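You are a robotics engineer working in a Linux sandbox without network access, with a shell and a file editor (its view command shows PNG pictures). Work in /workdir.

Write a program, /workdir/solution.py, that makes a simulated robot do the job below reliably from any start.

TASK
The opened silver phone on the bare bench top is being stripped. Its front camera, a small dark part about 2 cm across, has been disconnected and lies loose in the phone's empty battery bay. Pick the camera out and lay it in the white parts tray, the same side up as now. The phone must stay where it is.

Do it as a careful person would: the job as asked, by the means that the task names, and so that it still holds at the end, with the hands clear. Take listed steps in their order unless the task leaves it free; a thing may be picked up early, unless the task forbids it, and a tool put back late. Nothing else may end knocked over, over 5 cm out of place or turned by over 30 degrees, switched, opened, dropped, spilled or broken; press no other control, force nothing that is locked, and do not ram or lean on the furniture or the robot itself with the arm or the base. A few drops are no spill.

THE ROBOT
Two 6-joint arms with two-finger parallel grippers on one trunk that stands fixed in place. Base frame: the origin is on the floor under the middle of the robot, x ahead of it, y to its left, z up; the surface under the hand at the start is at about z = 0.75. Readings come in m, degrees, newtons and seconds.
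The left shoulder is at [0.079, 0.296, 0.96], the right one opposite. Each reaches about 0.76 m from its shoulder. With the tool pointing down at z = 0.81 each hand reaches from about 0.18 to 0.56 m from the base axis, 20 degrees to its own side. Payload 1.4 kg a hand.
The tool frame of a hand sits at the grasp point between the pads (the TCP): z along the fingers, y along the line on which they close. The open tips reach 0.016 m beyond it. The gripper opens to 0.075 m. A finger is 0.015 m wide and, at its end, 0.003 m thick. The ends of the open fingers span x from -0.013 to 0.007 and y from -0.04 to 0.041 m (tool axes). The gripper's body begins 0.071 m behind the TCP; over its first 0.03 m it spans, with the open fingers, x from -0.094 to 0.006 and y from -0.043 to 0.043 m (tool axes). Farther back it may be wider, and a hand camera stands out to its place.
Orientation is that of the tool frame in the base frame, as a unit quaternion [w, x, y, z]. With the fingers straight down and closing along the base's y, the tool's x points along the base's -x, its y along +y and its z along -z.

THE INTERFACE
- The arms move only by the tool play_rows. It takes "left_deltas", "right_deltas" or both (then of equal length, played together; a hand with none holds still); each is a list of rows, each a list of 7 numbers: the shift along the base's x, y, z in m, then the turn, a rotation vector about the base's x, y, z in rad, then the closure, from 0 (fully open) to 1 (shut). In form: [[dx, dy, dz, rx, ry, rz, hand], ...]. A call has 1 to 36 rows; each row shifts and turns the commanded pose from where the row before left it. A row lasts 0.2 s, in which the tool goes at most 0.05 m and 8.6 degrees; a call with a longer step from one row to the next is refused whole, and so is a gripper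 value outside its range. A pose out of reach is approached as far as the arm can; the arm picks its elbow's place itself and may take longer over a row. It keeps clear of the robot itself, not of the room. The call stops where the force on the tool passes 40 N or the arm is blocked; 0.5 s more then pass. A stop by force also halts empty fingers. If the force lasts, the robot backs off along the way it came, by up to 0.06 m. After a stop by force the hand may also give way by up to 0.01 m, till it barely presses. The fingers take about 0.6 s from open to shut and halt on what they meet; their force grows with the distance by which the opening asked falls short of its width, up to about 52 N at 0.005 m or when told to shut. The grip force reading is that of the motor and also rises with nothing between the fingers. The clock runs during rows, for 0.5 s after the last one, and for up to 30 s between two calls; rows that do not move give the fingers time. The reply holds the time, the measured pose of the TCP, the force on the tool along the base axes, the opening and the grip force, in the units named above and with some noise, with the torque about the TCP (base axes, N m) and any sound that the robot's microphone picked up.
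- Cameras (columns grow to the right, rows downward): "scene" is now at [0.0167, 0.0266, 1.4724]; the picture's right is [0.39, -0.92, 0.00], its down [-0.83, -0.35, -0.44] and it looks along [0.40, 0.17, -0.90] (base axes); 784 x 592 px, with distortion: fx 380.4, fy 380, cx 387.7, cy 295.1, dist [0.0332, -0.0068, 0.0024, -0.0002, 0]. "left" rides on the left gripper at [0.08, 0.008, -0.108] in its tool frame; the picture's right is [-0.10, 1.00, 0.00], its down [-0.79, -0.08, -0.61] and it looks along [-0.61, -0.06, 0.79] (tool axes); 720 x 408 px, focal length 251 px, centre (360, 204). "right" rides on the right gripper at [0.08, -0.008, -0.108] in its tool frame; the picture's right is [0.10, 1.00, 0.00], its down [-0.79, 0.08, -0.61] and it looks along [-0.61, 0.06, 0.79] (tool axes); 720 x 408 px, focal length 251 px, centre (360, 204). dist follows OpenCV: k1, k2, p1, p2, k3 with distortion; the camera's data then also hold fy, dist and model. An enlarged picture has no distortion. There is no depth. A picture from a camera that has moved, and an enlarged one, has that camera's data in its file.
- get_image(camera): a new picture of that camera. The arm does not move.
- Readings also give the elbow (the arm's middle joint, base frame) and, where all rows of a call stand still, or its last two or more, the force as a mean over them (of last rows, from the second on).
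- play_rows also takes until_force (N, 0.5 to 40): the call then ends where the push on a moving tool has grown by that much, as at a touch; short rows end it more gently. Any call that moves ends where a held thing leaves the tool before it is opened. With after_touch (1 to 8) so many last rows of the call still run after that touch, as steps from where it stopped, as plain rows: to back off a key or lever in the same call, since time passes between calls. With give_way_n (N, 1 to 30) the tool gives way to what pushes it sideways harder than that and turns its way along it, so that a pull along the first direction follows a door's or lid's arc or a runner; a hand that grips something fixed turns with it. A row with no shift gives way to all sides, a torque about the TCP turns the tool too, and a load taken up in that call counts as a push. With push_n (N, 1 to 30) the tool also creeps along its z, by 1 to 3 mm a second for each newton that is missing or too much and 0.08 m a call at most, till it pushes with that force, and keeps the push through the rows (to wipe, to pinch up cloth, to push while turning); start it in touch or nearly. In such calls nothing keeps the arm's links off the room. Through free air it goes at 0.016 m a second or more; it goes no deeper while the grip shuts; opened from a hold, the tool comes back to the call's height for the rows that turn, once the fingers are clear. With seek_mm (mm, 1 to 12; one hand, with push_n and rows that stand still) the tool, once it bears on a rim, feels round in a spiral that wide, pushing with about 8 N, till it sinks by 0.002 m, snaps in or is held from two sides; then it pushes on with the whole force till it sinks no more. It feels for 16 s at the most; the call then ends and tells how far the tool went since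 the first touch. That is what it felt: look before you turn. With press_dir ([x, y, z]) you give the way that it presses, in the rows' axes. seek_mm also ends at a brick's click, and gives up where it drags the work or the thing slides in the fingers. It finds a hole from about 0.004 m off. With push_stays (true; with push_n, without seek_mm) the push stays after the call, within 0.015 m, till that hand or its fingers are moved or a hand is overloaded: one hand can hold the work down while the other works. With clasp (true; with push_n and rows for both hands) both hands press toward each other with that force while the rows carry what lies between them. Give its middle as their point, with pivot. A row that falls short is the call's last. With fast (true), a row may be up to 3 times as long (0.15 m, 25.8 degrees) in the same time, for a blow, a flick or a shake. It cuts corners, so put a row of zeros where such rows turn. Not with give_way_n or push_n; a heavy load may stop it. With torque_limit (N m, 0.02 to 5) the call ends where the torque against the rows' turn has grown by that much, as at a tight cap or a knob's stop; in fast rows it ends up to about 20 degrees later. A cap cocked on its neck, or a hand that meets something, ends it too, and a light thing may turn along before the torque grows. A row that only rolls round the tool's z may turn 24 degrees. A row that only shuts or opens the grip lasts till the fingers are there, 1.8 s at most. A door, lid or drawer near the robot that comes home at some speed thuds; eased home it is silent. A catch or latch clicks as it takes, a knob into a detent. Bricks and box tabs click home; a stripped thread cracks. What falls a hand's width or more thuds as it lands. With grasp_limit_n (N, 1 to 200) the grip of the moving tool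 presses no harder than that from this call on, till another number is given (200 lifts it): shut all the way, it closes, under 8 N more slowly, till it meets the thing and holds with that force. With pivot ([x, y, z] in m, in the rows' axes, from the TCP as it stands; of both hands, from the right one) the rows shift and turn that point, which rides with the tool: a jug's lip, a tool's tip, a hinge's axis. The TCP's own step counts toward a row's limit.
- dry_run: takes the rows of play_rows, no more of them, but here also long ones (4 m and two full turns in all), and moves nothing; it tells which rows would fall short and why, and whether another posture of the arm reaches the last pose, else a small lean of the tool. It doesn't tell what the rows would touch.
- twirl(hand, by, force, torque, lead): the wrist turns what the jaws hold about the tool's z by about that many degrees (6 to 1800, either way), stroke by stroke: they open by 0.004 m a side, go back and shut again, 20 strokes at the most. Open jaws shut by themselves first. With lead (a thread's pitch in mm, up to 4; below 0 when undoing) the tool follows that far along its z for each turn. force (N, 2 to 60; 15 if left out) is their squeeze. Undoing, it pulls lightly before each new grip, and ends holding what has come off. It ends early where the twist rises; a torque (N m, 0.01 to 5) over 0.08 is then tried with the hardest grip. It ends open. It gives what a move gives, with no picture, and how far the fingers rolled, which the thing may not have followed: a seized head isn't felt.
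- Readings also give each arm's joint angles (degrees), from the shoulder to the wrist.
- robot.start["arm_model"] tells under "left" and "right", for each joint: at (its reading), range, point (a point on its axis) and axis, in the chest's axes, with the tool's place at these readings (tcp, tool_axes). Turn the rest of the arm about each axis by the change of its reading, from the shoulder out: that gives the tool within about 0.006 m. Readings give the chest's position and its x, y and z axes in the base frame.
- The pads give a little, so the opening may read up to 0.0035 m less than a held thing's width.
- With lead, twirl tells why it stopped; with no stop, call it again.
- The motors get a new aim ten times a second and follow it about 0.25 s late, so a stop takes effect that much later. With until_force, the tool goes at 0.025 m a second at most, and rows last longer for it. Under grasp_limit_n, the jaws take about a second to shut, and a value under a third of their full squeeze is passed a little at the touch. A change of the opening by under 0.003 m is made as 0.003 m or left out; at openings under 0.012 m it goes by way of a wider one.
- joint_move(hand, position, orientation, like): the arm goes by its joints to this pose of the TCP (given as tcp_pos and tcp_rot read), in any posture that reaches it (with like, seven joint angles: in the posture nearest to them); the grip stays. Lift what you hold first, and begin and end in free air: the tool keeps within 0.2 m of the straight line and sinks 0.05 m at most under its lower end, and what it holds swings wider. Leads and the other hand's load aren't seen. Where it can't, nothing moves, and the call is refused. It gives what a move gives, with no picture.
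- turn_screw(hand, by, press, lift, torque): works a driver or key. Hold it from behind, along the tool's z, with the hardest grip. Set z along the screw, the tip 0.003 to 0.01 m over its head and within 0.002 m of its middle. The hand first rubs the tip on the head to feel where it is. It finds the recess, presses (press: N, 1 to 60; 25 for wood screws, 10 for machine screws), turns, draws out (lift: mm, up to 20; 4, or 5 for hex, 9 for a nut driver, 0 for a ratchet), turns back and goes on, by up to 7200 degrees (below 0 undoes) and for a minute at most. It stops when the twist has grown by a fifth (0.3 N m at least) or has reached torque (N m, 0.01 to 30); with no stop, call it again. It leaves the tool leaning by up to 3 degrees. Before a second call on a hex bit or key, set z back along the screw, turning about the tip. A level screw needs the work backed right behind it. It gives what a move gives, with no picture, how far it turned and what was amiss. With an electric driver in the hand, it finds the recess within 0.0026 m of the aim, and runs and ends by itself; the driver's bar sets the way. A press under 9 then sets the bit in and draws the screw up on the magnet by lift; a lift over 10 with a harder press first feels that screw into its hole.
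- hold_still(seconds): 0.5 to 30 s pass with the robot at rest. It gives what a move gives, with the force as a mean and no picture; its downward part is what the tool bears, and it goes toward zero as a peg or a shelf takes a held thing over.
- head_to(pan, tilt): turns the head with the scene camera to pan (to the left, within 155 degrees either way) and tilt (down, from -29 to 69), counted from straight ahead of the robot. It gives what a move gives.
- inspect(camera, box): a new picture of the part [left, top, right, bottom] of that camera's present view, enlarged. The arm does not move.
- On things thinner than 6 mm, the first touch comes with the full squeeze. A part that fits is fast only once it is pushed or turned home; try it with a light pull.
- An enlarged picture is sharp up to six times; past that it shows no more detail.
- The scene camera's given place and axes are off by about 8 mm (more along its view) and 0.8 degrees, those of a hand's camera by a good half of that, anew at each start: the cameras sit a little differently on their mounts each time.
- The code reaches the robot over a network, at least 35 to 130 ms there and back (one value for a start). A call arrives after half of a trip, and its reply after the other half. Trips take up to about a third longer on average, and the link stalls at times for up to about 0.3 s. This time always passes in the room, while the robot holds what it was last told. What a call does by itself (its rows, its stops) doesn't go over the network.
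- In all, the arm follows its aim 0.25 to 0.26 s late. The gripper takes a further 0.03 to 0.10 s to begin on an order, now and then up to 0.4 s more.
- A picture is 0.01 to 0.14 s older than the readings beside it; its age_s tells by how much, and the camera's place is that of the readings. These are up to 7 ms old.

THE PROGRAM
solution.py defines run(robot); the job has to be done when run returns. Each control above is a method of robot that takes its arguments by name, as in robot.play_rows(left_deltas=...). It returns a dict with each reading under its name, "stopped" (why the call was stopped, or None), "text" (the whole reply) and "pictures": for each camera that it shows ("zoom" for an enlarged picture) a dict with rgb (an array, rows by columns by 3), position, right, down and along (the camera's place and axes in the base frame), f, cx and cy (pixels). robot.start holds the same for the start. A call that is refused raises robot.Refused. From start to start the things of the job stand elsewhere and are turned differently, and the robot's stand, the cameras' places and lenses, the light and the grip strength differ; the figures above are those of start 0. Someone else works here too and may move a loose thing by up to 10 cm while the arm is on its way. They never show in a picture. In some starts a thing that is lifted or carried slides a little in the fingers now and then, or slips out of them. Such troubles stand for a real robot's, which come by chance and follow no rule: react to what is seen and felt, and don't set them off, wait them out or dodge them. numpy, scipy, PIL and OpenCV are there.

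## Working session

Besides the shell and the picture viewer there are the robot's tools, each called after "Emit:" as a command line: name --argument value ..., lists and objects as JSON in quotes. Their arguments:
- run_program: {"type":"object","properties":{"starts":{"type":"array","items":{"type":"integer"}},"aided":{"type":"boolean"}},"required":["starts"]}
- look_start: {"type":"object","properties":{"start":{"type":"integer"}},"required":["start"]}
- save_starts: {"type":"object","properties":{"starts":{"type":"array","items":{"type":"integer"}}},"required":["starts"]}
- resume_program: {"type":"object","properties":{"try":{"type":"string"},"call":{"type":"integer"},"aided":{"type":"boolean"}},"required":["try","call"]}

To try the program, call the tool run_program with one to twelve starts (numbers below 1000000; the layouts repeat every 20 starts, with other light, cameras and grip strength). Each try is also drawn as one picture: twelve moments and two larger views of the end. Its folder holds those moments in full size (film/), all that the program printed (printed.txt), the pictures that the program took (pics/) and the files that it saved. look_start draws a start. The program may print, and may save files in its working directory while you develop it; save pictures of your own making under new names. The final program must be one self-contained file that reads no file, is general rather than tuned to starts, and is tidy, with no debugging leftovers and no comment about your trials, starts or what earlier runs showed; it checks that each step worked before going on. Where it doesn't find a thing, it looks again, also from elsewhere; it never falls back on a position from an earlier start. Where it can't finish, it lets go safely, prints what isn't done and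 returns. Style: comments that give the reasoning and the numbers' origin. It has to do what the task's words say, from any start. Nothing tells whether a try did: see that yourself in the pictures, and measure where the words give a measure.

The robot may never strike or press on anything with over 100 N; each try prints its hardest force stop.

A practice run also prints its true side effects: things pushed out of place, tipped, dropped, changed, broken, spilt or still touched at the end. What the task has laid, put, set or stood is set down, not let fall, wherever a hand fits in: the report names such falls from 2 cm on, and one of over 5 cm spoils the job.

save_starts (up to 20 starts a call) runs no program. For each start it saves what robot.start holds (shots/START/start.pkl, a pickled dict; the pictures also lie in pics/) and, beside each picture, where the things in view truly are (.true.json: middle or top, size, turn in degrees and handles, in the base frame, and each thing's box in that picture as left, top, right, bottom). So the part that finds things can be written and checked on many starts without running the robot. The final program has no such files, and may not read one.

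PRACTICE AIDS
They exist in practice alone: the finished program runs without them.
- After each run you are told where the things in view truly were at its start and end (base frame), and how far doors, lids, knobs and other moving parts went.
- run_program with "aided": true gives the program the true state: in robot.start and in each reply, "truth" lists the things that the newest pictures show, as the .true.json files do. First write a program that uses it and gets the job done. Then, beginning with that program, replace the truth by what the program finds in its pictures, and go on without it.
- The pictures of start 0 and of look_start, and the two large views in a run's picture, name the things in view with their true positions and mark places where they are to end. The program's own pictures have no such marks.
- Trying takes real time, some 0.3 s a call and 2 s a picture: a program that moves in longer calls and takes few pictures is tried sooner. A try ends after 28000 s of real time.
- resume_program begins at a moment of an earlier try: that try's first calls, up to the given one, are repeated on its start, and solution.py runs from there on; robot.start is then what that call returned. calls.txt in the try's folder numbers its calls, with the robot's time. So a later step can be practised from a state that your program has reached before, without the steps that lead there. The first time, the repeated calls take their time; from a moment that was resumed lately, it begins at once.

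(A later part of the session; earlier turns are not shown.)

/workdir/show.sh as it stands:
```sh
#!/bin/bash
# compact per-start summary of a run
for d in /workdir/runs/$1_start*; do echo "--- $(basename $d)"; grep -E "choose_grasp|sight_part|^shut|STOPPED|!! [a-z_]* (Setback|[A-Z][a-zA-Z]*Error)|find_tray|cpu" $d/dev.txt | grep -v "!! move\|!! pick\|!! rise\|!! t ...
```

```bash
cd /workdir; ./show.sh 013; grep -v "match_part\|locate\|#" runs/013_start23/dev.txt | sed -n '12,70p' | cut -c1-110
```

```text
--- 013_start23
T(0.92) Grasp(left 0 12) s [3.2,-7.0,53.3]y0 s [4.1,2.2,23.3]y0 s [-1.0,-0.7,9.4]y0 s [-1.4,-0.6,0.0]y0 shut open 9.6 grip 9.4 T(0.69) T(0.92) cpu 6 
--- 013_start26
T(0.92) Grasp(right 0 24) s [-7.6,4.7,45.0]y0 s [3.2,0.6,22.1]y0 s [-3.0,-0.7,9.6]y-2 s [3.3,2.1,0.0]y-2 s [9.6,7.8,0.0]y356 s [6.6,2.6,0.0]y350 s [2.7,2.9,0.0]y352 s [4.8,4.8,0.0]y354 T(0.92) Grasp(right -4 21) s [1.0,1.6,43.6]y-4 s [-1.8,2.1,12.3]y356 s [-2.8,0.2,8.6]y-4 s [2.4,0.7,0.0]y354 s [9.5,3.7,0.0]y352 s [-1.8,2.8,0.0]y352 s [4.2,5.4,0.0]y354 s [-0.8,2.0,0.0]y354 T(0.92) Grasp(right -4 15) s [2.9,-0.9,43.4]y-4 s [4.3,1.5,22.7]y-4 s [-2.2,-1.4,8.8]y-4 s [1.8,2.0,0.0]y-4 s [4.5,3.0,0.0]y354 s [0.8,2.1,0.0]y354 s [2.5,2.8,0.0]y354 s [1.5,3.3,0.0]y2 T(0.92) Grasp(right 2 12) s [-0.3,-1.8,46.6]y2 s [2.7,1.3,23.2]y2 s [-1.2,0.7,8.7]y2 s [-0.1,-0.2,0.0]y2 shut open 9.5 grip 15.4 T(0.71) T(0.92) cpu 24 
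--- 013_start28
T(0.92) Grasp(left 0 6) s [-5.6,-10.1,39.2]y0 s [2.6,-2.0,18.7]y0 s [0.1,0.1,8.8]y0 s [1.3,0.4,0.0]y0 s [-0.6,0.5,0.0]y0 shut open 9.5 grip 15.2 T(0.64) T(0.92) cpu 7 
--- 013_start34
T(0.92) Grasp(left 0 6) s [3.4,-16.6,37.8]y0 s [-3.6,1.1,3.9]y0 s [-3.9,0.6,4.2]y0 s [0.1,-0.1,0.0]y0 shut open 9.6 grip 9.3 T(0.58) T(0.93) cpu 6 
   move l tip [531.5, 96.7, 802.4] lead [0.2, -1.2, 11.4] open 17.9 Fz 0.6 t 14.5
sight_part tip-spot [3.2, -7.0, 53.3] yaw 0 offset [-2.9, 5.9, -1.9]
   move l tip [531.2, 104.9, 771.2] lead [2.8, 1.2, 8.1] open 17.9 Fz 0.7 t 16.0
sight_part tip-spot [4.1, 2.2, 23.3] yaw 0 offset [-4.1, 4.7, -3.1]
   move l tip [530.8, 103.6, 770.3] lead [5.0, 1.0, 9.3] open 17.9 Fz 1.0 t 17.3
   move l tip [526.5, 103.4, 765.0] lead [3.1, 1.2, 6.0] open 17.9 Fz 1.4 t 18.0
   move l tip [525.0, 103.3, 762.0] lead [1.8, 1.4, 5.0] open 17.9 Fz 1.8 t 18.8
   move l tip [525.1, 102.4, 761.8] lead [1.4, 0.9, 6.8] open 17.9 Fz 1.3 t 19.6
   move l tip [525.9, 102.2, 761.4] lead [1.7, 0.6, 8.4] open 17.9 Fz 2.3 t 20.3
   move l tip [525.6, 102.8, 758.7] lead [1.4, 0.9, 7.7] open 17.9 Fz 1.7 t 21.1
   move l tip [525.7, 102.2, 757.0] lead [1.2, 0.3, 8.0] open 17.9 Fz 1.9 t 21.8
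sight_part tip-spot [-1.0, -0.7, 9.4] yaw 0 offset [-4.4, 4.9, -3.4]
   move l tip [525.8, 102.3, 757.1] lead [1.3, 0.0, 10.1] open 17.9 Fz 1.6 t 23.1
   move l tip [525.9, 102.2, 753.2] lead [1.4, -0.3, 8.2] open 17.9 Fz 1.6 t 23.9
   move l tip [526.8, 102.0, 752.6] lead [2.5, -0.9, 9.6] open 17.9 Fz 2.1 t 24.6
   move l tip [527.3, 103.0, 750.8] lead [3.6, -0.4, 9.8] open 17.9 Fz 1.5 t 25.4
   move l tip [525.5, 103.1, 747.1] lead [2.6, -0.2, 8.1] open 17.9 Fz 1.5 t 26.1
   move l tip [525.5, 103.2, 747.0] lead [2.5, 0.0, 10.0] open 17.9 Fz 2.5 t 26.9
   move l tip [525.3, 102.8, 746.9] lead [2.2, -0.2, 11.9] open 17.9 Fz 3.4 t 27.6
   move l tip [525.3, 102.4, 746.8] lead [2.0, -0.7, 13.8] open 17.9 Fz 3.5 t 28.4
   move l tip [525.3, 102.3, 747.1] lead [2.0, -0.8, 10.1] open 17.9 Fz 2.6 t 29.1
touch_down tip [525.3, 102.3, 747.1] open 17.9 grip 0.1
sight_part tip-spot [-1.4, -0.6, 0.0] yaw 0 offset [-4.4, 4.9, -3.4]
shut tip [527.1, 102.1, 747.5] open 9.6 grip 9.4
   move l tip [519.8, 105.6, 779.3] lead [-3.5, 2.5, -10.2] open 9.6 Fz -2.6 t 33.1
rise tip [519.8, 105.6, 779.3] open 9.6 grip 10.0
== pick (Grasp(left 0 18), (0, [519.8, 105.6, 747.1], R[8.4, 165.9, 4.1]))
   move l tip [460.5, -80.7, 788.5] lead [-1.1, 2.3, 4.4] open 9.6 Fz 1.0 t 35.6
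   find_tray Found([466.0, -88.0] -57 0.69)
== carry (5.0000, [461.6, -83.1, 749.1], R[58.9, 146.8, -12.0])
   move l tip [464.2, -84.5, 775.9] lead [2.6, -1.4, 10.8] open 9.6 Fz 2.3 t 37.0
   move l tip [462.5, -83.2, 771.8] lead [2.2, -0.8, 8.7] open 9.6 Fz 1.0 t 37.8
   move l tip [462.6, -83.0, 769.9] lead [2.7, -0.7, 8.8] open 9.6 Fz 0.8 t 38.5
   move l tip [462.6, -83.8, 769.0] lead [3.3, -1.5, 9.9] open 9.6 Fz 2.9 t 39.3
   move l tip [461.7, -82.7, 766.3] lead [2.9, -0.7, 9.2] open 9.6 Fz 1.3 t 40.0
   move l tip [461.1, -81.8, 763.3] lead [2.3, 0.4, 8.2] open 9.6 Fz 2.3 t 40.8
   move l tip [460.7, -82.7, 761.5] lead [1.7, 0.1, 8.4] open 9.6 Fz 1.5 t 41.5
   move l tip [461.9, -83.3, 761.1] lead [2.5, -0.3, 10.0] open 9.6 Fz 1.3 t 42.3
   move l tip [462.2, -83.3, 758.6] lead [2.9, -0.5, 9.5] open 9.6 Fz 2.1 t 43.0
   move l tip [462.0, -82.9, 755.9] lead [3.0, -0.2, 8.8] open 9.6 Fz 1.4 t 43.8
   move l tip [461.1, -81.8, 753.7] lead [2.3, 1.0, 8.6] open 9.6 Fz 0.7 t 44.6
   move l tip [460.3, -81.7, 751.5] lead [1.3, 1.8, 8.4] open 9.6 Fz 1.4 t 45.3
   move l tip [460.8, -81.6, 749.6] lead [1.1, 2.5, 8.5] open 9.6 Fz 0.2 t 46.1
   move l tip [461.7, -83.8, 749.5] lead [1.7, 1.1, 10.4] open 9.6 Fz 2.5 t 46.8
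   move l tip [463.4, -85.6, 750.3] lead [3.4, -1.1, 13.2] open 9.6 Fz 2.6 t 47.6
   move l tip [463.8, -85.4, 749.1] lead [4.8, -2.1, 14.0] open 9.6 Fz 4.5 t 48.3
   move l tip [464.0, -85.5, 749.2] lead [5.0, -2.2, 10.1] open 9.6 Fz 1.5 t 49.1
touch_down tip [464.0, -85.5, 749.2] open 9.6 grip 9.7
open_to tip [463.4, -84.8, 748.7] open 17.7 grip 0.0
   move l tip [455.7, -77.8, 780.0] lead [-3.3, 5.4, -10.7] open 17.7 Fz -1.3 t 52.2
rise tip [455.7, -77.8, 780.0] open 17.7 grip 0.2
== set_down None
   move l tip [196.7, 339.2, 930.8] lead [-3.3, -0.8, 0.8] open 17.7 Fz -1.6 t 55.8
== clear_hands None
   find_phone Found([534.0, 84.0] 0 0.77)
   find_tray Found([468.0, -90.0] -57 0.92)
cpu 6
```

```bash
cd /workdir && cat src/a_vision.py
```

```text
"""Lift the loose front camera out of the opened phone and lay it in the white parts tray.

The head camera finds phone, tray and part to about 2 cm.  The arm's readings are off by up to
1 cm and 6 degrees, and the part's cube is only 9 mm wide, so the last approach is steered by
the hand camera, which shows the part and the fingertips together; the height comes from a light
touch.  The job is a loop of look, pick, carry and set down.  It ends when a look with both hands
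drawn back shows the part lens up in the tray, so a lost part or a moved tray is one more round.

Lengths are in m and angles in rad unless a name or comment says otherwise.
"""
from collections import namedtuple

import cv2
import numpy as np
from scipy.spatial.transform import Rotation

MM = 0.001
UP = np.array([0.0, 0.0, 1.0])

# The things, measured in enlarged pictures.  Heights count from the bench top.
BENCH_Z = 0.75                      # given; a touch finds the exact height
PHONE_SIZE = (0.138, 0.067)
PHONE_FLOOR = 1 * MM                # floor of the battery bay
PHONE_DETAIL = 2.8 * MM             # mean height of the chips and screws that pictures are matched by
TRAY_SIZE = (0.140, 0.110)
TRAY_FLOOR = 3 * MM
TRAY_RIM = 14 * MM

# The part in mm, lens up.  Origin under the lens, x away from the connector, y to the left.
FLEX = [(3.0, 5.8), (4.5, 4.8), (5.0, 0.0), (4.8, -3.2), (1.6, -5.0), (0.0, -6.6), (-0.5, -9.9),
        (-3.0, -11.3), (-7.9, -11.3), (-10.1, -9.9), (-9.0, -6.9), (-9.4, -4.8), (-10.9, -4.5),
        (-11.8, -1.8), (-11.8, 3.2), (-10.0, 5.8), (-4.8, 5.0)]
CUBE_SIZE = (8.4, 9.4)
CUBE_HEIGHT = 4.0
LENS_RADIUS = 2.6
CONNECTOR_AT = (-8.3, 0.4)
CONNECTOR_SIZE = (4.0, 8.6)
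BOSS_AT = (-3.0, -7.9)

TIP_THICKNESS = 3 * MM
STATED_TIP = np.array([7, 0, 16]) * MM
TIP_PIXEL = (360, 155)
TIP_SIGHT = np.array([-0.077, 0.0, 0.124])
FULL_OPENING = 0.075
READY_OPENING = 0.0175
GRIP_FORCE = 12
GRIP_POINT = np.array([1.0, 0, 0]) * MM
GRIP_TOLERANCE = np.array([1.5, 1.8]) * MM
CARRY_HEIGHT = 0.035
TRAY_MARGIN = 0.035
HOVER_HEIGHT = 0.04
TRAIL = 7 * MM
HAND_PICTURE = (720, 408)
GRIP_TILTS = np.radians(np.arange(6, 31, 3))
HEAD_ANGLES = ((0, 58), (-20, 62), (20, 66))
ROUNDS = 8
ARM_RADIUS = 0.04
PARK = np.array([0.20, 0.34, 0.93])
WORK_AREA = np.array([0.45, 0.0]), np.array([0.25, 0.42])

Found = namedtuple("Found", "xy yaw score")


# ---------------------------------------------------------------- geometry

def turn(vector):
    return Rotation.from_rotvec(vector).as_matrix()


def turn_between(start, end):
    return Rotation.from_matrix(end @ start.T).as_rotvec()


def flat_turn(yaw):
    return turn(yaw * UP)[:2, :2]


def rectangle(size, middle=(0.0, 0.0)):
    return np.array([(1, 1), (1, -1), (-1, -1), (-1, 1)]) * np.array(size) / 2 + middle


def circle(radius, middle=(0.0, 0.0)):
    angles = np.linspace(0, 2 * np.pi, 24, endpoint=False)
    return radius * np.column_stack([np.cos(angles), np.sin(angles)]) + middle


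def margin_inside(xy, box, size):
    """How far a point lies inside a found rectangle; negative outside."""
    local = flat_turn(box.yaw).T @ (xy - box.xy)
    return float(np.min(np.array(size) / 2 - np.abs(local)))


# ---------------------------------------------------------------- pictures

class View:
    """A picture with its camera."""

    def __init__(self, picture):
        self.picture = picture
        self.rgb = np.ascontiguousarray(picture["rgb"])
        self.size = np.array(self.rgb.shape[1::-1])
        self.position = np.array(picture["position"], float)
        self.axes = np.array([picture[name] for name in ("right", "down", "along")], float)
        self.focal = np.array([picture["f"], picture.get("fy") or picture["f"]])
        self.middle = np.array([picture["cx"], picture["cy"]])
        self.dist = picture.get("dist")

    def turned(self, rotation, pivot):
        """The same picture, its camera turned about a point."""
        view = View(self.picture)
        view.position = pivot + rotation @ (self.position - pivot)
        view.axes = self.axes @ rotation.T
        return view

    def project(self, points):
        local = (points - self.position) @ self.axes.T
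        depth = np.maximum(local[..., 2], 1e-3)
        x, y = local[..., 0] / depth, local[..., 1] / depth
        if self.dist is not None:
            k1, k2, p1, p2, k3 = self.dist
            r2 = np.minimum(x * x + y * y, 3.0)     # the polynomial only holds within the picture
            gain = 1 + r2 * (k1 + r2 * (k2 + r2 * k3))
            x, y = (x * gain + 2 * p1 * x * y + p2 * (r2 + 2 * x * x),
                    y * gain + p1 * (r2 + 2 * y * y) + 2 * p2 * x * y)
        return np.stack([x, y], -1) * self.focal + self.middle

    def rays(self, pixels):
        """Lines of sight; for pictures without distortion."""
        return self.axes[2] + (pixels - self.middle) / self.focal @ self.axes[:2]

    def slope(self, xy, z):
        """Parallax in a plan of height z: how far a point at xy seems shifted per unit it is higher."""
        return (xy - self.position[:2]) / (self.position[2] - z)


def enlarge(robot, camera, size, pixel, zoom):
    """A new picture of the part around a pixel, kept inside the camera's view of this size."""
    half = np.array(size) / (2 * zoom)
    middle = np.clip(pixel, half, size - half)
    box = np.round(np.append(middle - half, middle + half)).astype(int).tolist()
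    return View(robot.inspect(camera=camera, box=box)["pictures"]["zoom"])


class Plan:
    """A view redrawn as a map of a level plane: columns follow x, rows follow y."""

    def __init__(self, view, xy, z, half, step):
        counts = np.ceil(np.broadcast_to(half, 2) / step).astype(int)
        self.corner, self.step = xy - counts * step, step
        grid = np.stack(np.meshgrid(*(np.arange(2 * n + 1) for n in counts)), -1)
        places = self.place(grid)
        pixels = view.project(np.dstack([places, np.full(places.shape[:2], z)])) - 0.5
        self.seen = np.all((pixels >= 0) & (pixels <= view.size - 1), -1)
        # Where the picture is finer than the map, blur it first, so that it does not alias.
        scale = view.focal[0] * step / np.linalg.norm(np.append(xy, z) - view.position)
        source = cv2.GaussianBlur(view.rgb, (0, 0), max(0.35 * scale, 0.3))
        self.rgb = cv2.remap(source, pixels.astype(np.float32), None, cv2.INTER_LINEAR,
                             borderMode=cv2.BORDER_REPLICATE)

    def place(self, pixels):
        return self.corner + np.asarray(pixels) * self.step


def paint(canvas, outline, step, value):
    """Fill an outline that is given about the canvas's middle."""
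    pixels = outline / step + canvas.shape[0] // 2
    cv2.fillPoly(canvas, [np.round(pixels * 16).astype(np.int32)], value, cv2.LINE_AA, 4)


def best_fit(plan, scores_at, yaws):
    """The place and turn with the highest score; scores_at(yaw) gives a map of the plan's size."""
    best = Found(None, 0.0, -np.inf)
    for yaw in yaws:
        _, score, _, pixel = cv2.minMaxLoc(scores_at(yaw))
        if score > best.score:
            best = Found(plan.place(pixel), yaw, score)
    return best


def against_bench(plan):
    """Masks of what is less yellow than the beige bench, and of what is much darker.

    Both are ratios to the plan's median, which is bench, so exposure and colour cast drop out.
    The log of blue over red is higher by 0.12 on the tray and by 0.2 on the phone.
    """
    logs = np.log(cv2.GaussianBlur(plan.rgb.astype(np.float32), (0, 0), 1.0) + 5)
    blueness, brightness = logs[..., 2] - logs[..., 0], logs.mean(-1)
    dark = brightness < np.percentile(brightness[plan.seen], 70) - 0.65
    bench_blueness = np.percentile(blueness[plan.seen & ~dark], 30)
    return blueness > bench_blueness + 0.065, dark


def find_rectangle(plan, evidence, size):
    """The rectangle with most evidence (-1 to 1) inside it and least in a 15 mm band around it."""
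    evidence = np.where(plan.seen, evidence, 0).astype(np.float32)
    outer_size = np.array(size) + 0.03
    width = int(np.hypot(*outer_size) / plan.step) | 1

    def scores_at(yaw):
        inner, outer = np.zeros((2, width, width), np.uint8)
        paint(inner, rectangle(size) @ flat_turn(yaw).T, plan.step, 255)
        paint(outer, rectangle(outer_size) @ flat_turn(yaw).T, plan.step, 255)
        band = cv2.subtract(outer, inner)
        kernel = (inner / inner.sum() - band / band.sum()) / 2
        return cv2.filter2D(evidence, -1, kernel.astype(np.float32), borderType=cv2.BORDER_CONSTANT)

    return best_fit(plan, scores_at, np.radians(np.arange(-90, 90, 3)))


def find_phone(view, xy, half):
    """The phone: a grey rectangle on bare bench, part dark boards and part bright metal."""
    plan = Plan(view, xy, BENCH_Z + PHONE_DETAIL, half, 2 * MM)
    grey, dark = against_bench(plan)
    dark_share = cv2.blur(dark.astype(np.float32), (25, 25))
    mixed = (dark_share > 0.03) & (dark_share < 0.8)
    phone = find_rectangle(plan, np.where(grey, mixed * 1.0, -1.0), PHONE_SIZE)
    return phone if phone.score > 0.6 else None


def find_tray(view, xy, half, arm_points=(), least_score=0.6):
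    """The tray: a white rectangle on bare bench.  Dark things and the white arm do not count."""
    z = BENCH_Z + TRAY_RIM / 2
    plan = Plan(view, xy, z, half, 2 * MM)
    places = plan.place(np.stack(np.indices(plan.seen.shape)[::-1], -1))
    for point in arm_points:
        scale = (view.position[2] - z) / (view.position[2] - point[2])
        shadow = view.position + scale * (point - view.position)
        plan.seen &= np.linalg.norm(places - shadow[:2], axis=-1) > scale * ARM_RADIUS
    grey, dark = against_bench(plan)
    tray = find_rectangle(plan, np.where(grey, 1.0, -1.0) * ~dark, TRAY_SIZE)
    return tray if tray.score > least_score else None


def draw_part(yaw, slope, step):
    """How the part looks in a plan of the floor it lies on: its shades, and the mask that counts."""
    shades = np.full((int(0.036 / step) | 1,) * 2, 200, np.uint8)
    mask = np.zeros_like(shades)

    def layer(outline, height, shade):
        outline = (np.array(outline) @ flat_turn(yaw).T + height * slope) * MM
        paint(shades, outline, step, shade)
        paint(mask, outline, step, 255)

    layer(FLEX, 0.3, 0)
    layer(rectangle(CONNECTOR_SIZE, CONNECTOR_AT), 1.3, 180)
    layer(rectangle(np.array(CONNECTOR_SIZE) - 1.5, CONNECTOR_AT), 1.3, 0)
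    layer(circle(1.1, BOSS_AT), 0.8, 160)
    for height in np.linspace(0.4, CUBE_HEIGHT, 6):
        layer(rectangle(CUBE_SIZE), height, 130)
    layer(rectangle(CUBE_SIZE), CUBE_HEIGHT, 210)
    layer(circle(LENS_RADIUS), CUBE_HEIGHT + 0.2, 0)
    rim = cv2.getStructuringElement(cv2.MORPH_ELLIPSE, (int(3 * MM / step) | 1,) * 2)
    return shades.astype(np.float32), (cv2.dilate(mask, rim) > 127).astype(np.float32)


def match_part(view, xy, floor_z, radius, yaws, step):
    """Best normalised correlation with the drawn part.  Logs of the shades tame metal's glints."""
    border = int(0.036 / step) // 2
    plan = Plan(view, xy, floor_z, radius + border * step, step)
    shades = np.log(plan.rgb.mean(-1, dtype=np.float32) + 15)
    shades -= shades.mean()
    slope = view.slope(xy, floor_z)

    def scores_at(yaw):
        drawn, mask = draw_part(yaw, slope, step)
        drawn = mask * (drawn - np.average(drawn, weights=mask))
        mask /= mask.sum()
        spread = cv2.filter2D(shades ** 2, -1, mask) - cv2.filter2D(shades, -1, mask) ** 2
        # The floor under the spread keeps faint stains on a blank surface from scoring.
        scores = cv2.filter2D(shades, -1, drawn) / np.sqrt(
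            np.maximum(spread, 0.05) * np.count_nonzero(mask) * np.sum(drawn ** 2))
        return np.pad((scores * plan.seen)[border:-border, border:-border], border)

    return best_fit(plan, scores_at, yaws)


def find_part(view, xy, floor_z, radius, least_score=0.62):
    """The part, lens up, within radius of xy: first coarsely in every turn, then finely."""
    part = match_part(view, xy, floor_z, radius, np.radians(np.arange(0, 360, 10)), 0.5 * MM)
    part = match_part(view, part.xy, floor_z, 3 * MM, part.yaw + np.radians(np.arange(-10, 11, 2)),
                      0.15 * MM)
    return part if part.score > least_score else None


def find_fingertips(view, tcp, rotation, opening):
    """The point midway between the fingertips in the tool frame, as the hand camera sees it.

    The camera sits some mm off its stated place; measuring tips and part from the same wrong
    place cancels that.  The fingers must stand before a light ground.  Their tips give the
    direction, and the known opening gives the distance.
    """
    grey = cv2.GaussianBlur(cv2.cvtColor(view.rgb, cv2.COLOR_RGB2GRAY), (0, 0), 1.0)
    level = 0.6 * np.percentile(grey, 5) + 0.4 * np.percentile(grey, 60)
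    patches = cv2.connectedComponents((grey < level).astype(np.uint8))[1]
    rows, columns = np.nonzero(patches)
    patch = patches[rows, columns]
    rays = view.rays(np.column_stack([columns, rows]) + 0.5) @ rotation
    # Angle in the tool's xz plane (it grows toward the tips), and sideways offset per distance.
    angle = np.arctan2(rays[:, 0], rays[:, 2])
    offset = rays[:, 1] / np.hypot(rays[:, 0], rays[:, 2])
    eye = (view.position - tcp) @ rotation
    stated = STATED_TIP - eye
    distance, stated_angle = np.hypot(stated[0], stated[2]), np.arctan2(stated[0], stated[2])
    tips = []
    for side in (-1, 1):
        near = ((np.abs(offset * distance - stated[1] - side * opening / 2) < 0.018)
                & (np.abs(angle - stated_angle) * distance < 0.018))
        if near.sum() < 100:
            return None
        near &= patch == np.bincount(patch[near]).argmax()      # the finger, not a shadow beside it
        end = np.sort(angle[near])[-3]
        last = near & (angle > end - 1 * MM / distance)
        if np.ptp(offset[last]) * distance > 2 * TIP_THICKNESS:
            return None
        tips.append((end, offset[last].mean()))
    (end_a, offset_a), (end_b, offset_b) = tips
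    measured = (opening + TIP_THICKNESS) / (offset_b - offset_a)
    if abs(end_a - end_b) * distance > 2 * MM or abs(measured - distance) > 0.015:
        return None
    end = (end_a + end_b) / 2
    return eye + measured * np.array([np.sin(end), (offset_a + offset_b) / 2, np.cos(end)])


def phone_features(view, xy, half):
    """SIFT features in a plan of the phone: their places and their descriptors."""
    plan = Plan(view, xy, BENCH_Z + PHONE_DETAIL, half, 0.3 * MM)
    points, descriptors = cv2.SIFT_create(contrastThreshold=0.03).detectAndCompute(
        cv2.cvtColor(plan.rgb, cv2.COLOR_RGB2GRAY), plan.seen.astype(np.uint8))
    return plan.place(np.reshape([point.pt for point in points], (-1, 2))), descriptors


def locate_camera(view, phone, features):
    """A hand camera's true turn (as a correction of the read one) and place, from the phone.

    features are the phone's as the head camera saw them; the result is in that camera's frame.
    """
    known, known_descriptors = features
    places, descriptors = phone_features(view, phone.xy, 0.11)
    if min(len(places), len(known)) < 20:
        return None
    pairs = np.array([(best.queryIdx, best.trainIdx) for best, second
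                      in cv2.BFMatcher().knnMatch(known_descriptors, descriptors, k=2)
                      if best.distance < 0.8 * second.distance])
    if len(pairs) < 20:
        return None
    known, places = known[pairs[:, 0]], places[pairs[:, 1]]
    _, agree = cv2.findHomography(known, places, cv2.RANSAC, 1.2 * MM)
    if agree is None or agree.sum() < 20:
        return None
    known, places = (np.insert(points[agree.ravel() > 0], 2, BENCH_Z + PHONE_DETAIL, axis=1)
                     for points in (known, places))
    _, vector, shift = cv2.solvePnP(
        known, (view.project(places) - view.middle) / view.focal, np.eye(3), None,
        cv2.Rodrigues(view.axes)[0], -view.axes @ view.position[:, None], True)
    axes = turn(vector.ravel())
    if np.linalg.norm(turn_between(view.axes, axes)) > np.radians(12):      # twice the stated error
        return None
    return axes.T @ view.axes, -axes.T @ shift.ravel()
```

```bash
cd /workdir && cat src/b_arm.py src/c_job.py src/dev.py build.sh show.sh
```

```text
# ---------------------------------------------------------------- arms

class Setback(Exception):
    """A step did not work.  The job draws back, looks again and begins a new round."""


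def attitude(yaw, tilt):
    """Fingers down and closing across the heading yaw; a positive tilt points them ahead."""
    return turn(yaw * UP) @ turn([0, -tilt, 0]) @ np.diag([-1.0, 1.0, -1.0])


def heading(direction):
    return np.arctan2(direction[1], direction[0])


class Linkage:
    """An arm's joints as the robot states them, to plan reach and to know where the links are."""

    def __init__(self, start, hand):
        model = start["arm_model"][hand]
        chest, origin = np.array(start["chest axes"]), np.array(start["chest position"])
        self.real_joints = np.any(model["axis"], axis=1)
        self.joints = np.radians(model["at"])[self.real_joints]
        self.limits = np.radians(model["range"])[self.real_joints]
        self.points = np.array(model["point"])[self.real_joints] @ chest + origin
        self.axes = np.array(model["axis"])[self.real_joints] @ chest
        self.tcp = np.array(model["tcp"]) @ chest + origin
        self.rotation = Rotation.from_matrix((model["tool_axes"] @ chest).T).as_matrix()

    def pose(self, joints):
        """The TCP, the tool's rotation, and a point and the direction of each joint's axis."""
        rotation, shift, points, axes = np.eye(3), np.zeros(3), [], []
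        steps = turn(self.axes * (joints - self.joints)[:, None])
        for point, axis, step in zip(self.points, self.axes, steps):
            points.append(rotation @ point + shift)
            axes.append(rotation @ axis)
            shift, rotation = shift + rotation @ (point - step @ point), rotation @ step
        return rotation @ self.tcp + shift, rotation @ self.rotation, np.array(points), np.array(axes)

    def reaches(self, tcp, rotation):
        """Whether a pose can be taken, 7 degrees clear of the joints' ends (by Newton's method)."""
        limits = self.limits + np.radians([7, -7])
        limits[2, 0] = np.radians(25)       # a straighter elbow is too coarse for fine work
        joints = self.joints
        for _ in range(40):
            at, turned, points, axes = self.pose(joints)
            error = np.append(tcp - at, turn_between(turned, rotation))
            if np.abs(error).max() < 1e-4:
                return True
            jacobian = np.hstack([np.cross(axes, at - points), axes])
            step = np.linalg.solve(jacobian @ jacobian.T + 1e-6 * np.eye(6), jacobian @ error)
            joints = np.clip(joints + step * min(1, 0.4 / np.abs(step).max()), *limits.T)
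        return False


class Arm:
    """One arm, steered by the point between its fingertips, in the frame of its own readings."""

    def __init__(self, robot, hand):
        self.robot, self.hand = robot, hand
        self.linkage = Linkage(robot.start, hand)
        self.tip_in_tool = STATED_TIP
        self.skew = np.eye(3)           # true attitude = skew @ read attitude
        self.offset = np.zeros(3)       # a place in the readings, less that place by the head camera
        self.closure = 0.0
        self.read(robot.start)
        self.aim = self.tcp, self.rotation

    def read(self, reply):
        w, x, y, z = reply[f"{self.hand}_tcp_rot"]
        self.rotation = Rotation.from_quat([x, y, z, w]).as_matrix()
        self.tcp = np.array(reply[f"{self.hand}_tcp_pos"])
        self.joints = np.radians(reply[f"{self.hand}_joint angles"])[self.linkage.real_joints]
        self.opening = reply[f"{self.hand}_opening"]

    @property
    def tip(self):
        return self.tcp + self.rotation @ self.tip_in_tool

    @property
    def aimed_tip(self):
        return self.aim[0] + self.aim[1] @ self.tip_in_tool

    @property
    def holding(self):
        return self.closure == 1.0 and self.opening > 2 * MM

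    def outward(self, xy):
        line = xy - self.linkage.points[0, :2]
        return line / np.linalg.norm(line)

    def can_work(self, spot, rotation):
        """Whether the fingertips reach a spot and the air above it, with 12 mm to spare."""
        spare = 0.012 * self.outward(spot[:2])
        return all(self.linkage.reaches(spot + np.append(spare, rise) - rotation @ self.tip_in_tool, rotation)
                   for rise in (HOVER_HEIGHT, -TRAIL))

    def outline(self):
        """Points along the arm, from the shoulder to the gripper's body."""
        corners = np.vstack([self.linkage.pose(self.joints)[2], self.tcp - 0.08 * self.rotation[:, 2]])
        return np.linspace(corners[:-1], corners[1:], 8).reshape(-1, 3)

    def play(self, rows, **options):
        for first in range(0, len(rows), 36):
            reply = self.robot.play_rows(**{f"{self.hand}_deltas": rows[first:first + 36]}, **options)
            self.read(reply)
            if reply["stopped"] or "out of reach" in reply["text"]:
                self.aim = self.tcp, self.rotation
                raise Setback(f"the {self.hand} arm: {reply['stopped'] or 'out of reach'}")

    def move(self, tip, rotation, step=0.02):
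        """Aim the fingertips at a place, along a straight line.  They trail by up to TRAIL."""
        tcp = tip - rotation @ self.tip_in_tool
        shift, swing = tcp - self.aim[0], turn_between(self.aim[1], rotation)
        count = int(max(np.linalg.norm(shift) / step, np.linalg.norm(swing) / (3.5 * step))) + 1
        self.aim = tcp, rotation
        self.play([[*(np.append(shift, swing) / count).tolist(), self.closure]] * count)

    def shift(self, shift):
        self.move(self.aimed_tip + shift, self.aim[1], step=0.008)

    def rise(self, height):
        self.shift((self.tip[2] + height + TRAIL - self.aimed_tip[2]) * UP)

    def lower(self, spot, height):
        """Sink toward a spot till the tips are this high over it (False) or touch something (True).

        Steps of 2 mm, each taking out half of the sideways error, keep within 1 mm in spite of the
        joints' friction.  The force reading is mostly that friction, so a touch is told by the tips
        staying put while the aim sinks on.  The arm gives 0.45 N per mm: a push of about 3 N.
        """
        heights = [self.tip[2]]
        while self.tip[2] > spot[2] + height:
            self.shift(np.append(0.5 * (spot - self.tip)[:2], -2 * MM))
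            heights.append(self.tip[2])
            stalled = len(heights) > 3 and heights[-4] - heights[-1] < 1 * MM
            if stalled and self.tip[2] - self.aimed_tip[2] > TRAIL + 6 * MM:
                return True
        return False

    def touch_down(self, spot):
        if not self.lower(spot, -0.025):
            raise Setback("the fingertips found no surface")
        self.shift(4 * MM * UP)     # ease the push, so that the fingers do not drag what they stand on

    def open_to(self, opening):
        self.closure = 1 - opening / FULL_OPENING
        self.play([[0] * 6 + [self.closure]] * 2)

    def shut(self):
        self.closure = 1.0
        self.play([[0] * 6 + [self.closure]] * 2, grasp_limit_n=GRIP_FORCE)

    def look(self, zoom):
        """The hand camera's picture around the fingertips."""
        return enlarge(self.robot, self.hand, HAND_PICTURE, TIP_PIXEL, zoom)


# ---------------------------------------------------------------- planning

Scene = namedtuple("Scene", "phone features tray part floor")
Grasp = namedtuple("Grasp", "arm yaw tilt")
Release = namedtuple("Release", "cost spot rotation")


def lies_in_tray(part, tray):
    """Whether the whole part is inside the tray's walls."""
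    outline = part.xy + np.array(FLEX) @ flat_turn(part.yaw).T * MM
    return all(margin_inside(point, tray, TRAY_SIZE) > 2 * MM for point in outline)


def tray_release(arm, tilt, tray):
    """Where and how an arm that gripped with this tilt lets go in the tray; None if out of reach.

    Stopping short of the middle gives reach, and so does more tilt.  That tips the part up by as
    much, and it sinks back flat when the fingers open.
    """
    outward = arm.outward(tray.xy)
    options = [(extra + short / 2, short, extra) for short in range(0, 30, 5) for extra in range(0, 31, 5)]
    for cost, short, extra in sorted(options):
        xy = tray.xy - short * MM * outward
        spot = np.append(xy, BENCH_Z + TRAY_FLOOR) + arm.offset
        rotation = attitude(heading(outward), tilt + np.radians(extra))
        if margin_inside(xy, tray, TRAY_SIZE) > TRAY_MARGIN and arm.can_work(spot, rotation):
            return Release(cost, spot, rotation)
    return None


def bench_release(arm, other, tilt, phone, tray):
    """A bare spot between phone and tray from which the other hand can take the part on."""
    for extra in np.radians(np.arange(0, 31, 5)):
        for xy in np.linspace(phone.xy, tray.xy, 20)[::-1]:
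            spot, yaw = np.append(xy, BENCH_Z), heading(arm.outward(xy) + other.outward(xy))
            if (max(margin_inside(xy, phone, PHONE_SIZE), margin_inside(xy, tray, TRAY_SIZE)) < -0.035
                    and arm.can_work(spot + arm.offset, attitude(yaw, tilt + extra))
                    and other.can_work(spot, attitude(yaw, GRIP_TILTS[-2]))):
                return Release(np.inf, spot + arm.offset, attitude(yaw, tilt + extra))
    return None


def least_tilt(arm, spot, yaw):
    """The most upright grip in which the arm can work at a spot; None if there is none."""
    return next((tilt for tilt in GRIP_TILTS if arm.can_work(spot, arm.skew.T @ attitude(yaw, tilt))), None)


def choose_grasp(arms, scene):
    """The hand and the heading that reach both part and tray with the fingers most upright."""
    options = []
    for arm in arms:
        spot = np.append(scene.part.xy, BENCH_Z + scene.floor) + arm.offset
        for yaw in (scene.part.yaw, scene.part.yaw + np.pi):
            tilt = least_tilt(arm, spot, yaw)
            if tilt is not None:
                release = tray_release(arm, tilt, scene.tray)
                options.append((2 * np.degrees(tilt) + (release.cost if release else 200), Grasp(arm, yaw, tilt)))
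    if not options:
        raise Setback("neither hand reaches the part")
    return min(options, key=lambda option: option[0])[1]


# ---------------------------------------------------------------- the job

class Job:
    def __init__(self, robot):
        self.robot = robot
        self.arms = [Arm(robot, "left"), Arm(robot, "right")]
        self.let_go_at = []     # where the part left the fingers, once it has

    def head_view(self):
        return View(self.robot.get_image(camera="scene")["pictures"]["scene"])

    def clear_hands(self):
        """Let go, go straight up, then back beside the trunk, out of the head camera's view."""
        for arm, side in zip(self.arms, (1, -1)):
            if arm.holding:
                arm.touch_down(np.append(arm.tip[:2], BENCH_Z))
            if arm.closure == 1.0:
                self.let_go_at = [(arm.tip - arm.offset)[:2]]
                arm.open_to(READY_OPENING)
            if arm.tip[2] < BENCH_Z + 0.025:
                arm.rise(CARRY_HEIGHT)
            park = PARK * (1, side, 1)
            if np.linalg.norm(arm.tip - park) > 0.03:
                arm.move(park, attitude(0, 0), step=0.035)

    def survey(self):
        """Phone, tray and part by the head camera, if need be from other angles of the head."""
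        for pan, tilt in HEAD_ANGLES:
            self.robot.head_to(pan=pan, tilt=tilt)
            view = self.head_view()
            phone, tray = find_phone(view, *WORK_AREA), find_tray(view, *WORK_AREA)
            if phone is None or tray is None:
                continue
            features = None
            for xy in [phone.xy, *self.let_go_at, tray.xy]:
                zoom = enlarge(self.robot, "scene", view.size, view.project(np.append(xy, BENCH_Z)), 6)
                features = features or phone_features(zoom, phone.xy, 0.08)
                part = find_part(zoom, xy, BENCH_Z + PHONE_FLOOR, 0.12)
                if part is not None:
                    floor = (TRAY_FLOOR if margin_inside(part.xy, tray, TRAY_SIZE) > 0 else
                             PHONE_FLOOR if margin_inside(part.xy, phone, PHONE_SIZE) > 0 else 0.0)
                    return Scene(phone, features, tray, part, floor)
        raise Setback("the phone, the tray or the part (lens up) is not in sight")

    def measure_fingertips(self, grasp, scene):
        """From well above, the wide open fingers show against the bench on both sides of the part."""
        arm, rotation = grasp.arm, attitude(grasp.yaw, GRIP_TILTS[0])
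        sight = rotation @ TIP_SIGHT
        arm.open_to(FULL_OPENING)
        for height, aside in ((0.15, -0.01), (0.12, 0.03), (0.18, -0.04)):
            ground = np.append(scene.part.xy, BENCH_Z) + aside * rotation[:, 1]
            arm.move(ground + sight * height / sight[2], rotation, step=0.035)
            tip = find_fingertips(arm.look(2.5), arm.tcp, arm.rotation, arm.opening)
            if tip is not None:
                arm.tip_in_tool = tip
                return
        raise Setback("the fingertips do not show clearly")

    def sight_part(self, arm, scene, spot, zoom, touching=False):
        """The part by the hand camera: its place in the arm's readings, and its heading."""
        view = arm.look(zoom)
        located = None if touching else locate_camera(view, scene.phone, scene.features)
        if located:
            skew, position = located
            offset = view.turned(skew, arm.tip).position - position
            if np.linalg.norm(offset) > 0.04:       # more than head camera and arm err together
                raise Setback("the phone is not where it was")
            arm.skew, arm.offset = skew, offset
        floor_z = arm.tip[2] if touching else BENCH_Z + scene.floor + arm.offset[2]
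        part = find_part(view.turned(arm.skew, arm.tip), spot[:2], floor_z, 0.04, least_score=0.55)
        if part is None:
            raise Setback("the part is not where it was")
        return np.append(part.xy, floor_z), part.yaw

    def pick(self, grasp, scene):
        """Straddle the cube with the fingertips on the floor, grip it and lift it."""
        arm, yaw, tilt = grasp
        if arm.tip_in_tool is STATED_TIP:
            self.measure_fingertips(grasp, scene)
        arm.open_to(READY_OPENING)
        spot = np.append(scene.part.xy, BENCH_Z + scene.floor) + arm.offset
        for height, zoom in ((HOVER_HEIGHT, 2), (0.014, 3)):
            tilt = least_tilt(arm, spot, yaw)
            if tilt is None:
                raise Setback("the part is out of reach")
            arm.move(spot + height * UP, arm.skew.T @ attitude(yaw, tilt))
            spot, part_yaw = self.sight_part(arm, scene, spot, zoom)
            yaw = grasp.yaw + part_yaw - scene.part.yaw
        frame = attitude(yaw, 0)
        arm.lower(spot + frame @ GRIP_POINT, 0.01)
        spot, _ = self.sight_part(arm, scene, spot, 3)
        for _ in range(5):
            arm.touch_down(spot + frame @ GRIP_POINT)
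            spot, _ = self.sight_part(arm, scene, spot, 3, touching=True)
            miss = spot + frame @ GRIP_POINT - arm.tip
            if np.all(np.abs(miss @ frame)[:2] < GRIP_TOLERANCE):
                break
            arm.rise(0.012)
            arm.shift(miss - 2 * TRAIL * UP)
        else:
            raise Setback("the fingers did not come down beside the part")
        arm.offset[2] = arm.tip[2] - BENCH_Z - scene.floor
        arm.shut()
        if abs(arm.opening - CUBE_SIZE[1] * MM) > 2 * MM:
            arm.open_to(READY_OPENING)
            raise Setback("the fingers did not close on the part's cube")
        arm.rise(CARRY_HEIGHT)
        if not arm.holding:
            raise Setback("the part slipped out of the fingers")
        return Grasp(arm, yaw, tilt), Release(0, arm.tip * (1, 1, 0) + spot[2] * UP, arm.aim[1])

    def carry(self, grasp, scene, origin):
        """Take the part over the tray, and follow the tray if it is moved meanwhile."""
        arm, tray = grasp.arm, scene.tray
        other = self.arms[arm is self.arms[0]]
        for _ in range(4):
            release = (tray_release(arm, grasp.tilt, tray)
                       or bench_release(arm, other, grasp.tilt, scene.phone, tray))
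            if release is None:
                break
            # The second place, back where the part came from, leaves the head a free view.
            for place in (release, origin):
                arm.move(place.spot + CARRY_HEIGHT * UP, place.rotation)
                seen = find_tray(self.head_view(), tray.xy, 0.2, arm.outline(), least_score=0.5)
                if seen is not None:
                    break
            else:
                break
            if place is release and np.linalg.norm(seen.xy - tray.xy) < 0.01:
                return release
            tray = seen
        print("The tray cannot be seen or reached, so the part goes back where it was.")
        arm.move(origin.spot + CARRY_HEIGHT * UP, origin.rotation)
        return origin

    def set_down(self, arm, release):
        arm.move(release.spot + 0.016 * UP, release.rotation, step=0.008)
        arm.touch_down(release.spot)
        arm.open_to(READY_OPENING)
        self.let_go_at = [(arm.tip - arm.offset)[:2]]
        arm.rise(CARRY_HEIGHT)


def run(robot):
    job = Job(robot)
    for rounds_left in reversed(range(ROUNDS)):
        try:
            job.clear_hands()
            scene = job.survey()
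            if lies_in_tray(scene.part, scene.tray):
                print("The front camera lies in the parts tray, lens up.")
                return
            if rounds_left > 1:     # the last rounds only let go, draw back and check
                grasp, origin = job.pick(choose_grasp(job.arms, scene), scene)
                job.set_down(grasp.arm, job.carry(grasp, scene, origin))
        except (Setback, robot.Refused) as setback:
            print(f"Looking again: {setback}")
    print("Not done: the front camera was not seen lying lens up in the parts tray.")


# ======== DEV LOGGING (not part of the final program)
import functools as _ft, time as _time, pickle as _pk
_LOG = open("dev.txt", "w") if __name__ != "offline" else None
def _fmt(v):
    if isinstance(v, Found): return "Found(%s %.0f %.2f)" % (_fmt(v.xy), np.degrees(v.yaw), v.score)
    if isinstance(v, Grasp): return "Grasp(%s %.0f %.0f)" % (v.arm.hand, np.degrees(v.yaw), np.degrees(v.tilt))
    if isinstance(v, np.ndarray) and v.size <= 3: return str(np.round(v * 1e3, 1).tolist())
    if isinstance(v, np.ndarray) and v.shape == (3, 3): return "R" + str(np.round(np.degrees(turn_between(np.eye(3), v)), 1).tolist())
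    if isinstance(v, tuple): return "(" + ", ".join(_fmt(x) for x in v) + ")"
    if isinstance(v, float): return "%.4f" % v
    if isinstance(v, np.ndarray): return "arr%s" % (v.shape,)
    return str(v)[:60]
def _say(*a):
    print(*a, file=_LOG, flush=True)
def _wrap(owner, name, after):
    f = owner[name] if isinstance(owner, dict) else getattr(owner, name)
    @_ft.wraps(f)
    def g(*a, **k):
        try:
            r = f(*a, **k)
        except Exception as e:
            _say("!!", name, repr(e)); raise
        after(name, a, k, r)
        return r
    if isinstance(owner, dict): owner[name] = g
    else: setattr(owner, name, g)
for _n in ("find_phone", "find_tray", "find_fingertips", "locate_camera", "choose_grasp", "bench_release"):
    _wrap(globals(), _n, lambda n, a, k, r: _say("  ", n, _fmt(r)))
_wrap(globals(), "match_part", lambda n, a, k, r: _say("  ", n, _fmt(r)) if a[5] < 0.0003 else None)
def _moved(n, a, k, r):
    arm = a[0]
    _say("   move", arm.hand[0], "tip", _fmt(arm.tip), "lead", _fmt(arm.tip - a[1]), "open %.1f" % (arm.opening * 1e3), "Fz", arm._r[arm.hand + "_wrist_force"][2], "t", arm._r["time"])
_wrap(Arm, "move", _moved)
_wrap(Arm, "read", lambda n, a, k, r: setattr(a[0], "_r", a[1]))
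for _n in ("shut", "open_to", "touch_down", "rise"):
    _wrap(Arm, _n, lambda n, a, k, r: _say(n, "tip", _fmt(a[0].tip), "open %.1f" % (a[0].opening * 1e3), "grip", a[0]._r[a[0].hand + "_grip_force"]))
_wrap(Job, "sight_part", lambda n, a, k, r: _say(n, "tip-spot", _fmt(a[1].tip - r[0]), "yaw %.0f" % np.degrees(r[1]), "offset", _fmt(a[1].offset)))
for _n in [n for n in dir(Job) if not n.startswith("_") and n not in ("sight_part", "head_view", "head_zoom", "survey")]:
    _wrap(Job, _n, lambda n, a, k, r: _say("==", n, _fmt(r)))
class _Spy:
    def __init__(self, robot): self._robot, self.start, self.Refused, self.n = robot, robot.start, robot.Refused, 0
    def __getattr__(self, name):
        def call(**k):
            r = getattr(self._robot, name)(**k); self.n += 1
            if r.get("stopped"): _say("STOPPED", r["stopped"])
            if name in ("inspect", "get_image"):
                _say("  #%d" % self.n, name, k.get("camera"), " ".join("%s %s %.0f" % (t["name"][-6:], _fmt(np.array(t["centre"])), t["yaw"]) for t in r.get("truth", []) if t["name"] in ("front camera", "parts tray") or (t["name"] == "opened phone" and t["centre"][2] < 0.77)))
            return r
        return call
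_run = run
def run(robot):
    t = _time.process_time()
    try: _run(_Spy(robot))
    finally: _say("cpu %.0f" % (_time.process_time() - t))
#!/bin/bash
cd /workdir
if [ "$1" = final ]; then cat src/a_vision.py src/b_arm.py src/c_job.py > solution.py; else cat src/a_vision.py src/b_arm.py src/c_job.py src/dev.py $1 > solution.py; fi
python3 -m py_compile solution.py
#!/bin/bash
# compact per-start summary of a run
for d in /workdir/runs/$1_start*; do echo "--- $(basename $d)"; grep -E "choose_grasp|sight_part|^shut|STOPPED|!! [a-z_]* (Setback|[A-Z][a-zA-Z]*Error)|find_tray|cpu" $d/dev.txt | grep -v "!! move\|!! pick\|!! rise\|!! touch" | sed -e 's/sight_part tip-spot/s/' -e 's/ offset.*//' -e 's/   choose_grasp //' -e 's/   find_tray Found(\[.*\] [-0-9]* /T(/' -e 's/shut tip \[.*\] /shut /' -e 's/, /,/g' -e 's/ yaw /y/' | tr '\n' ' '; echo; done
```

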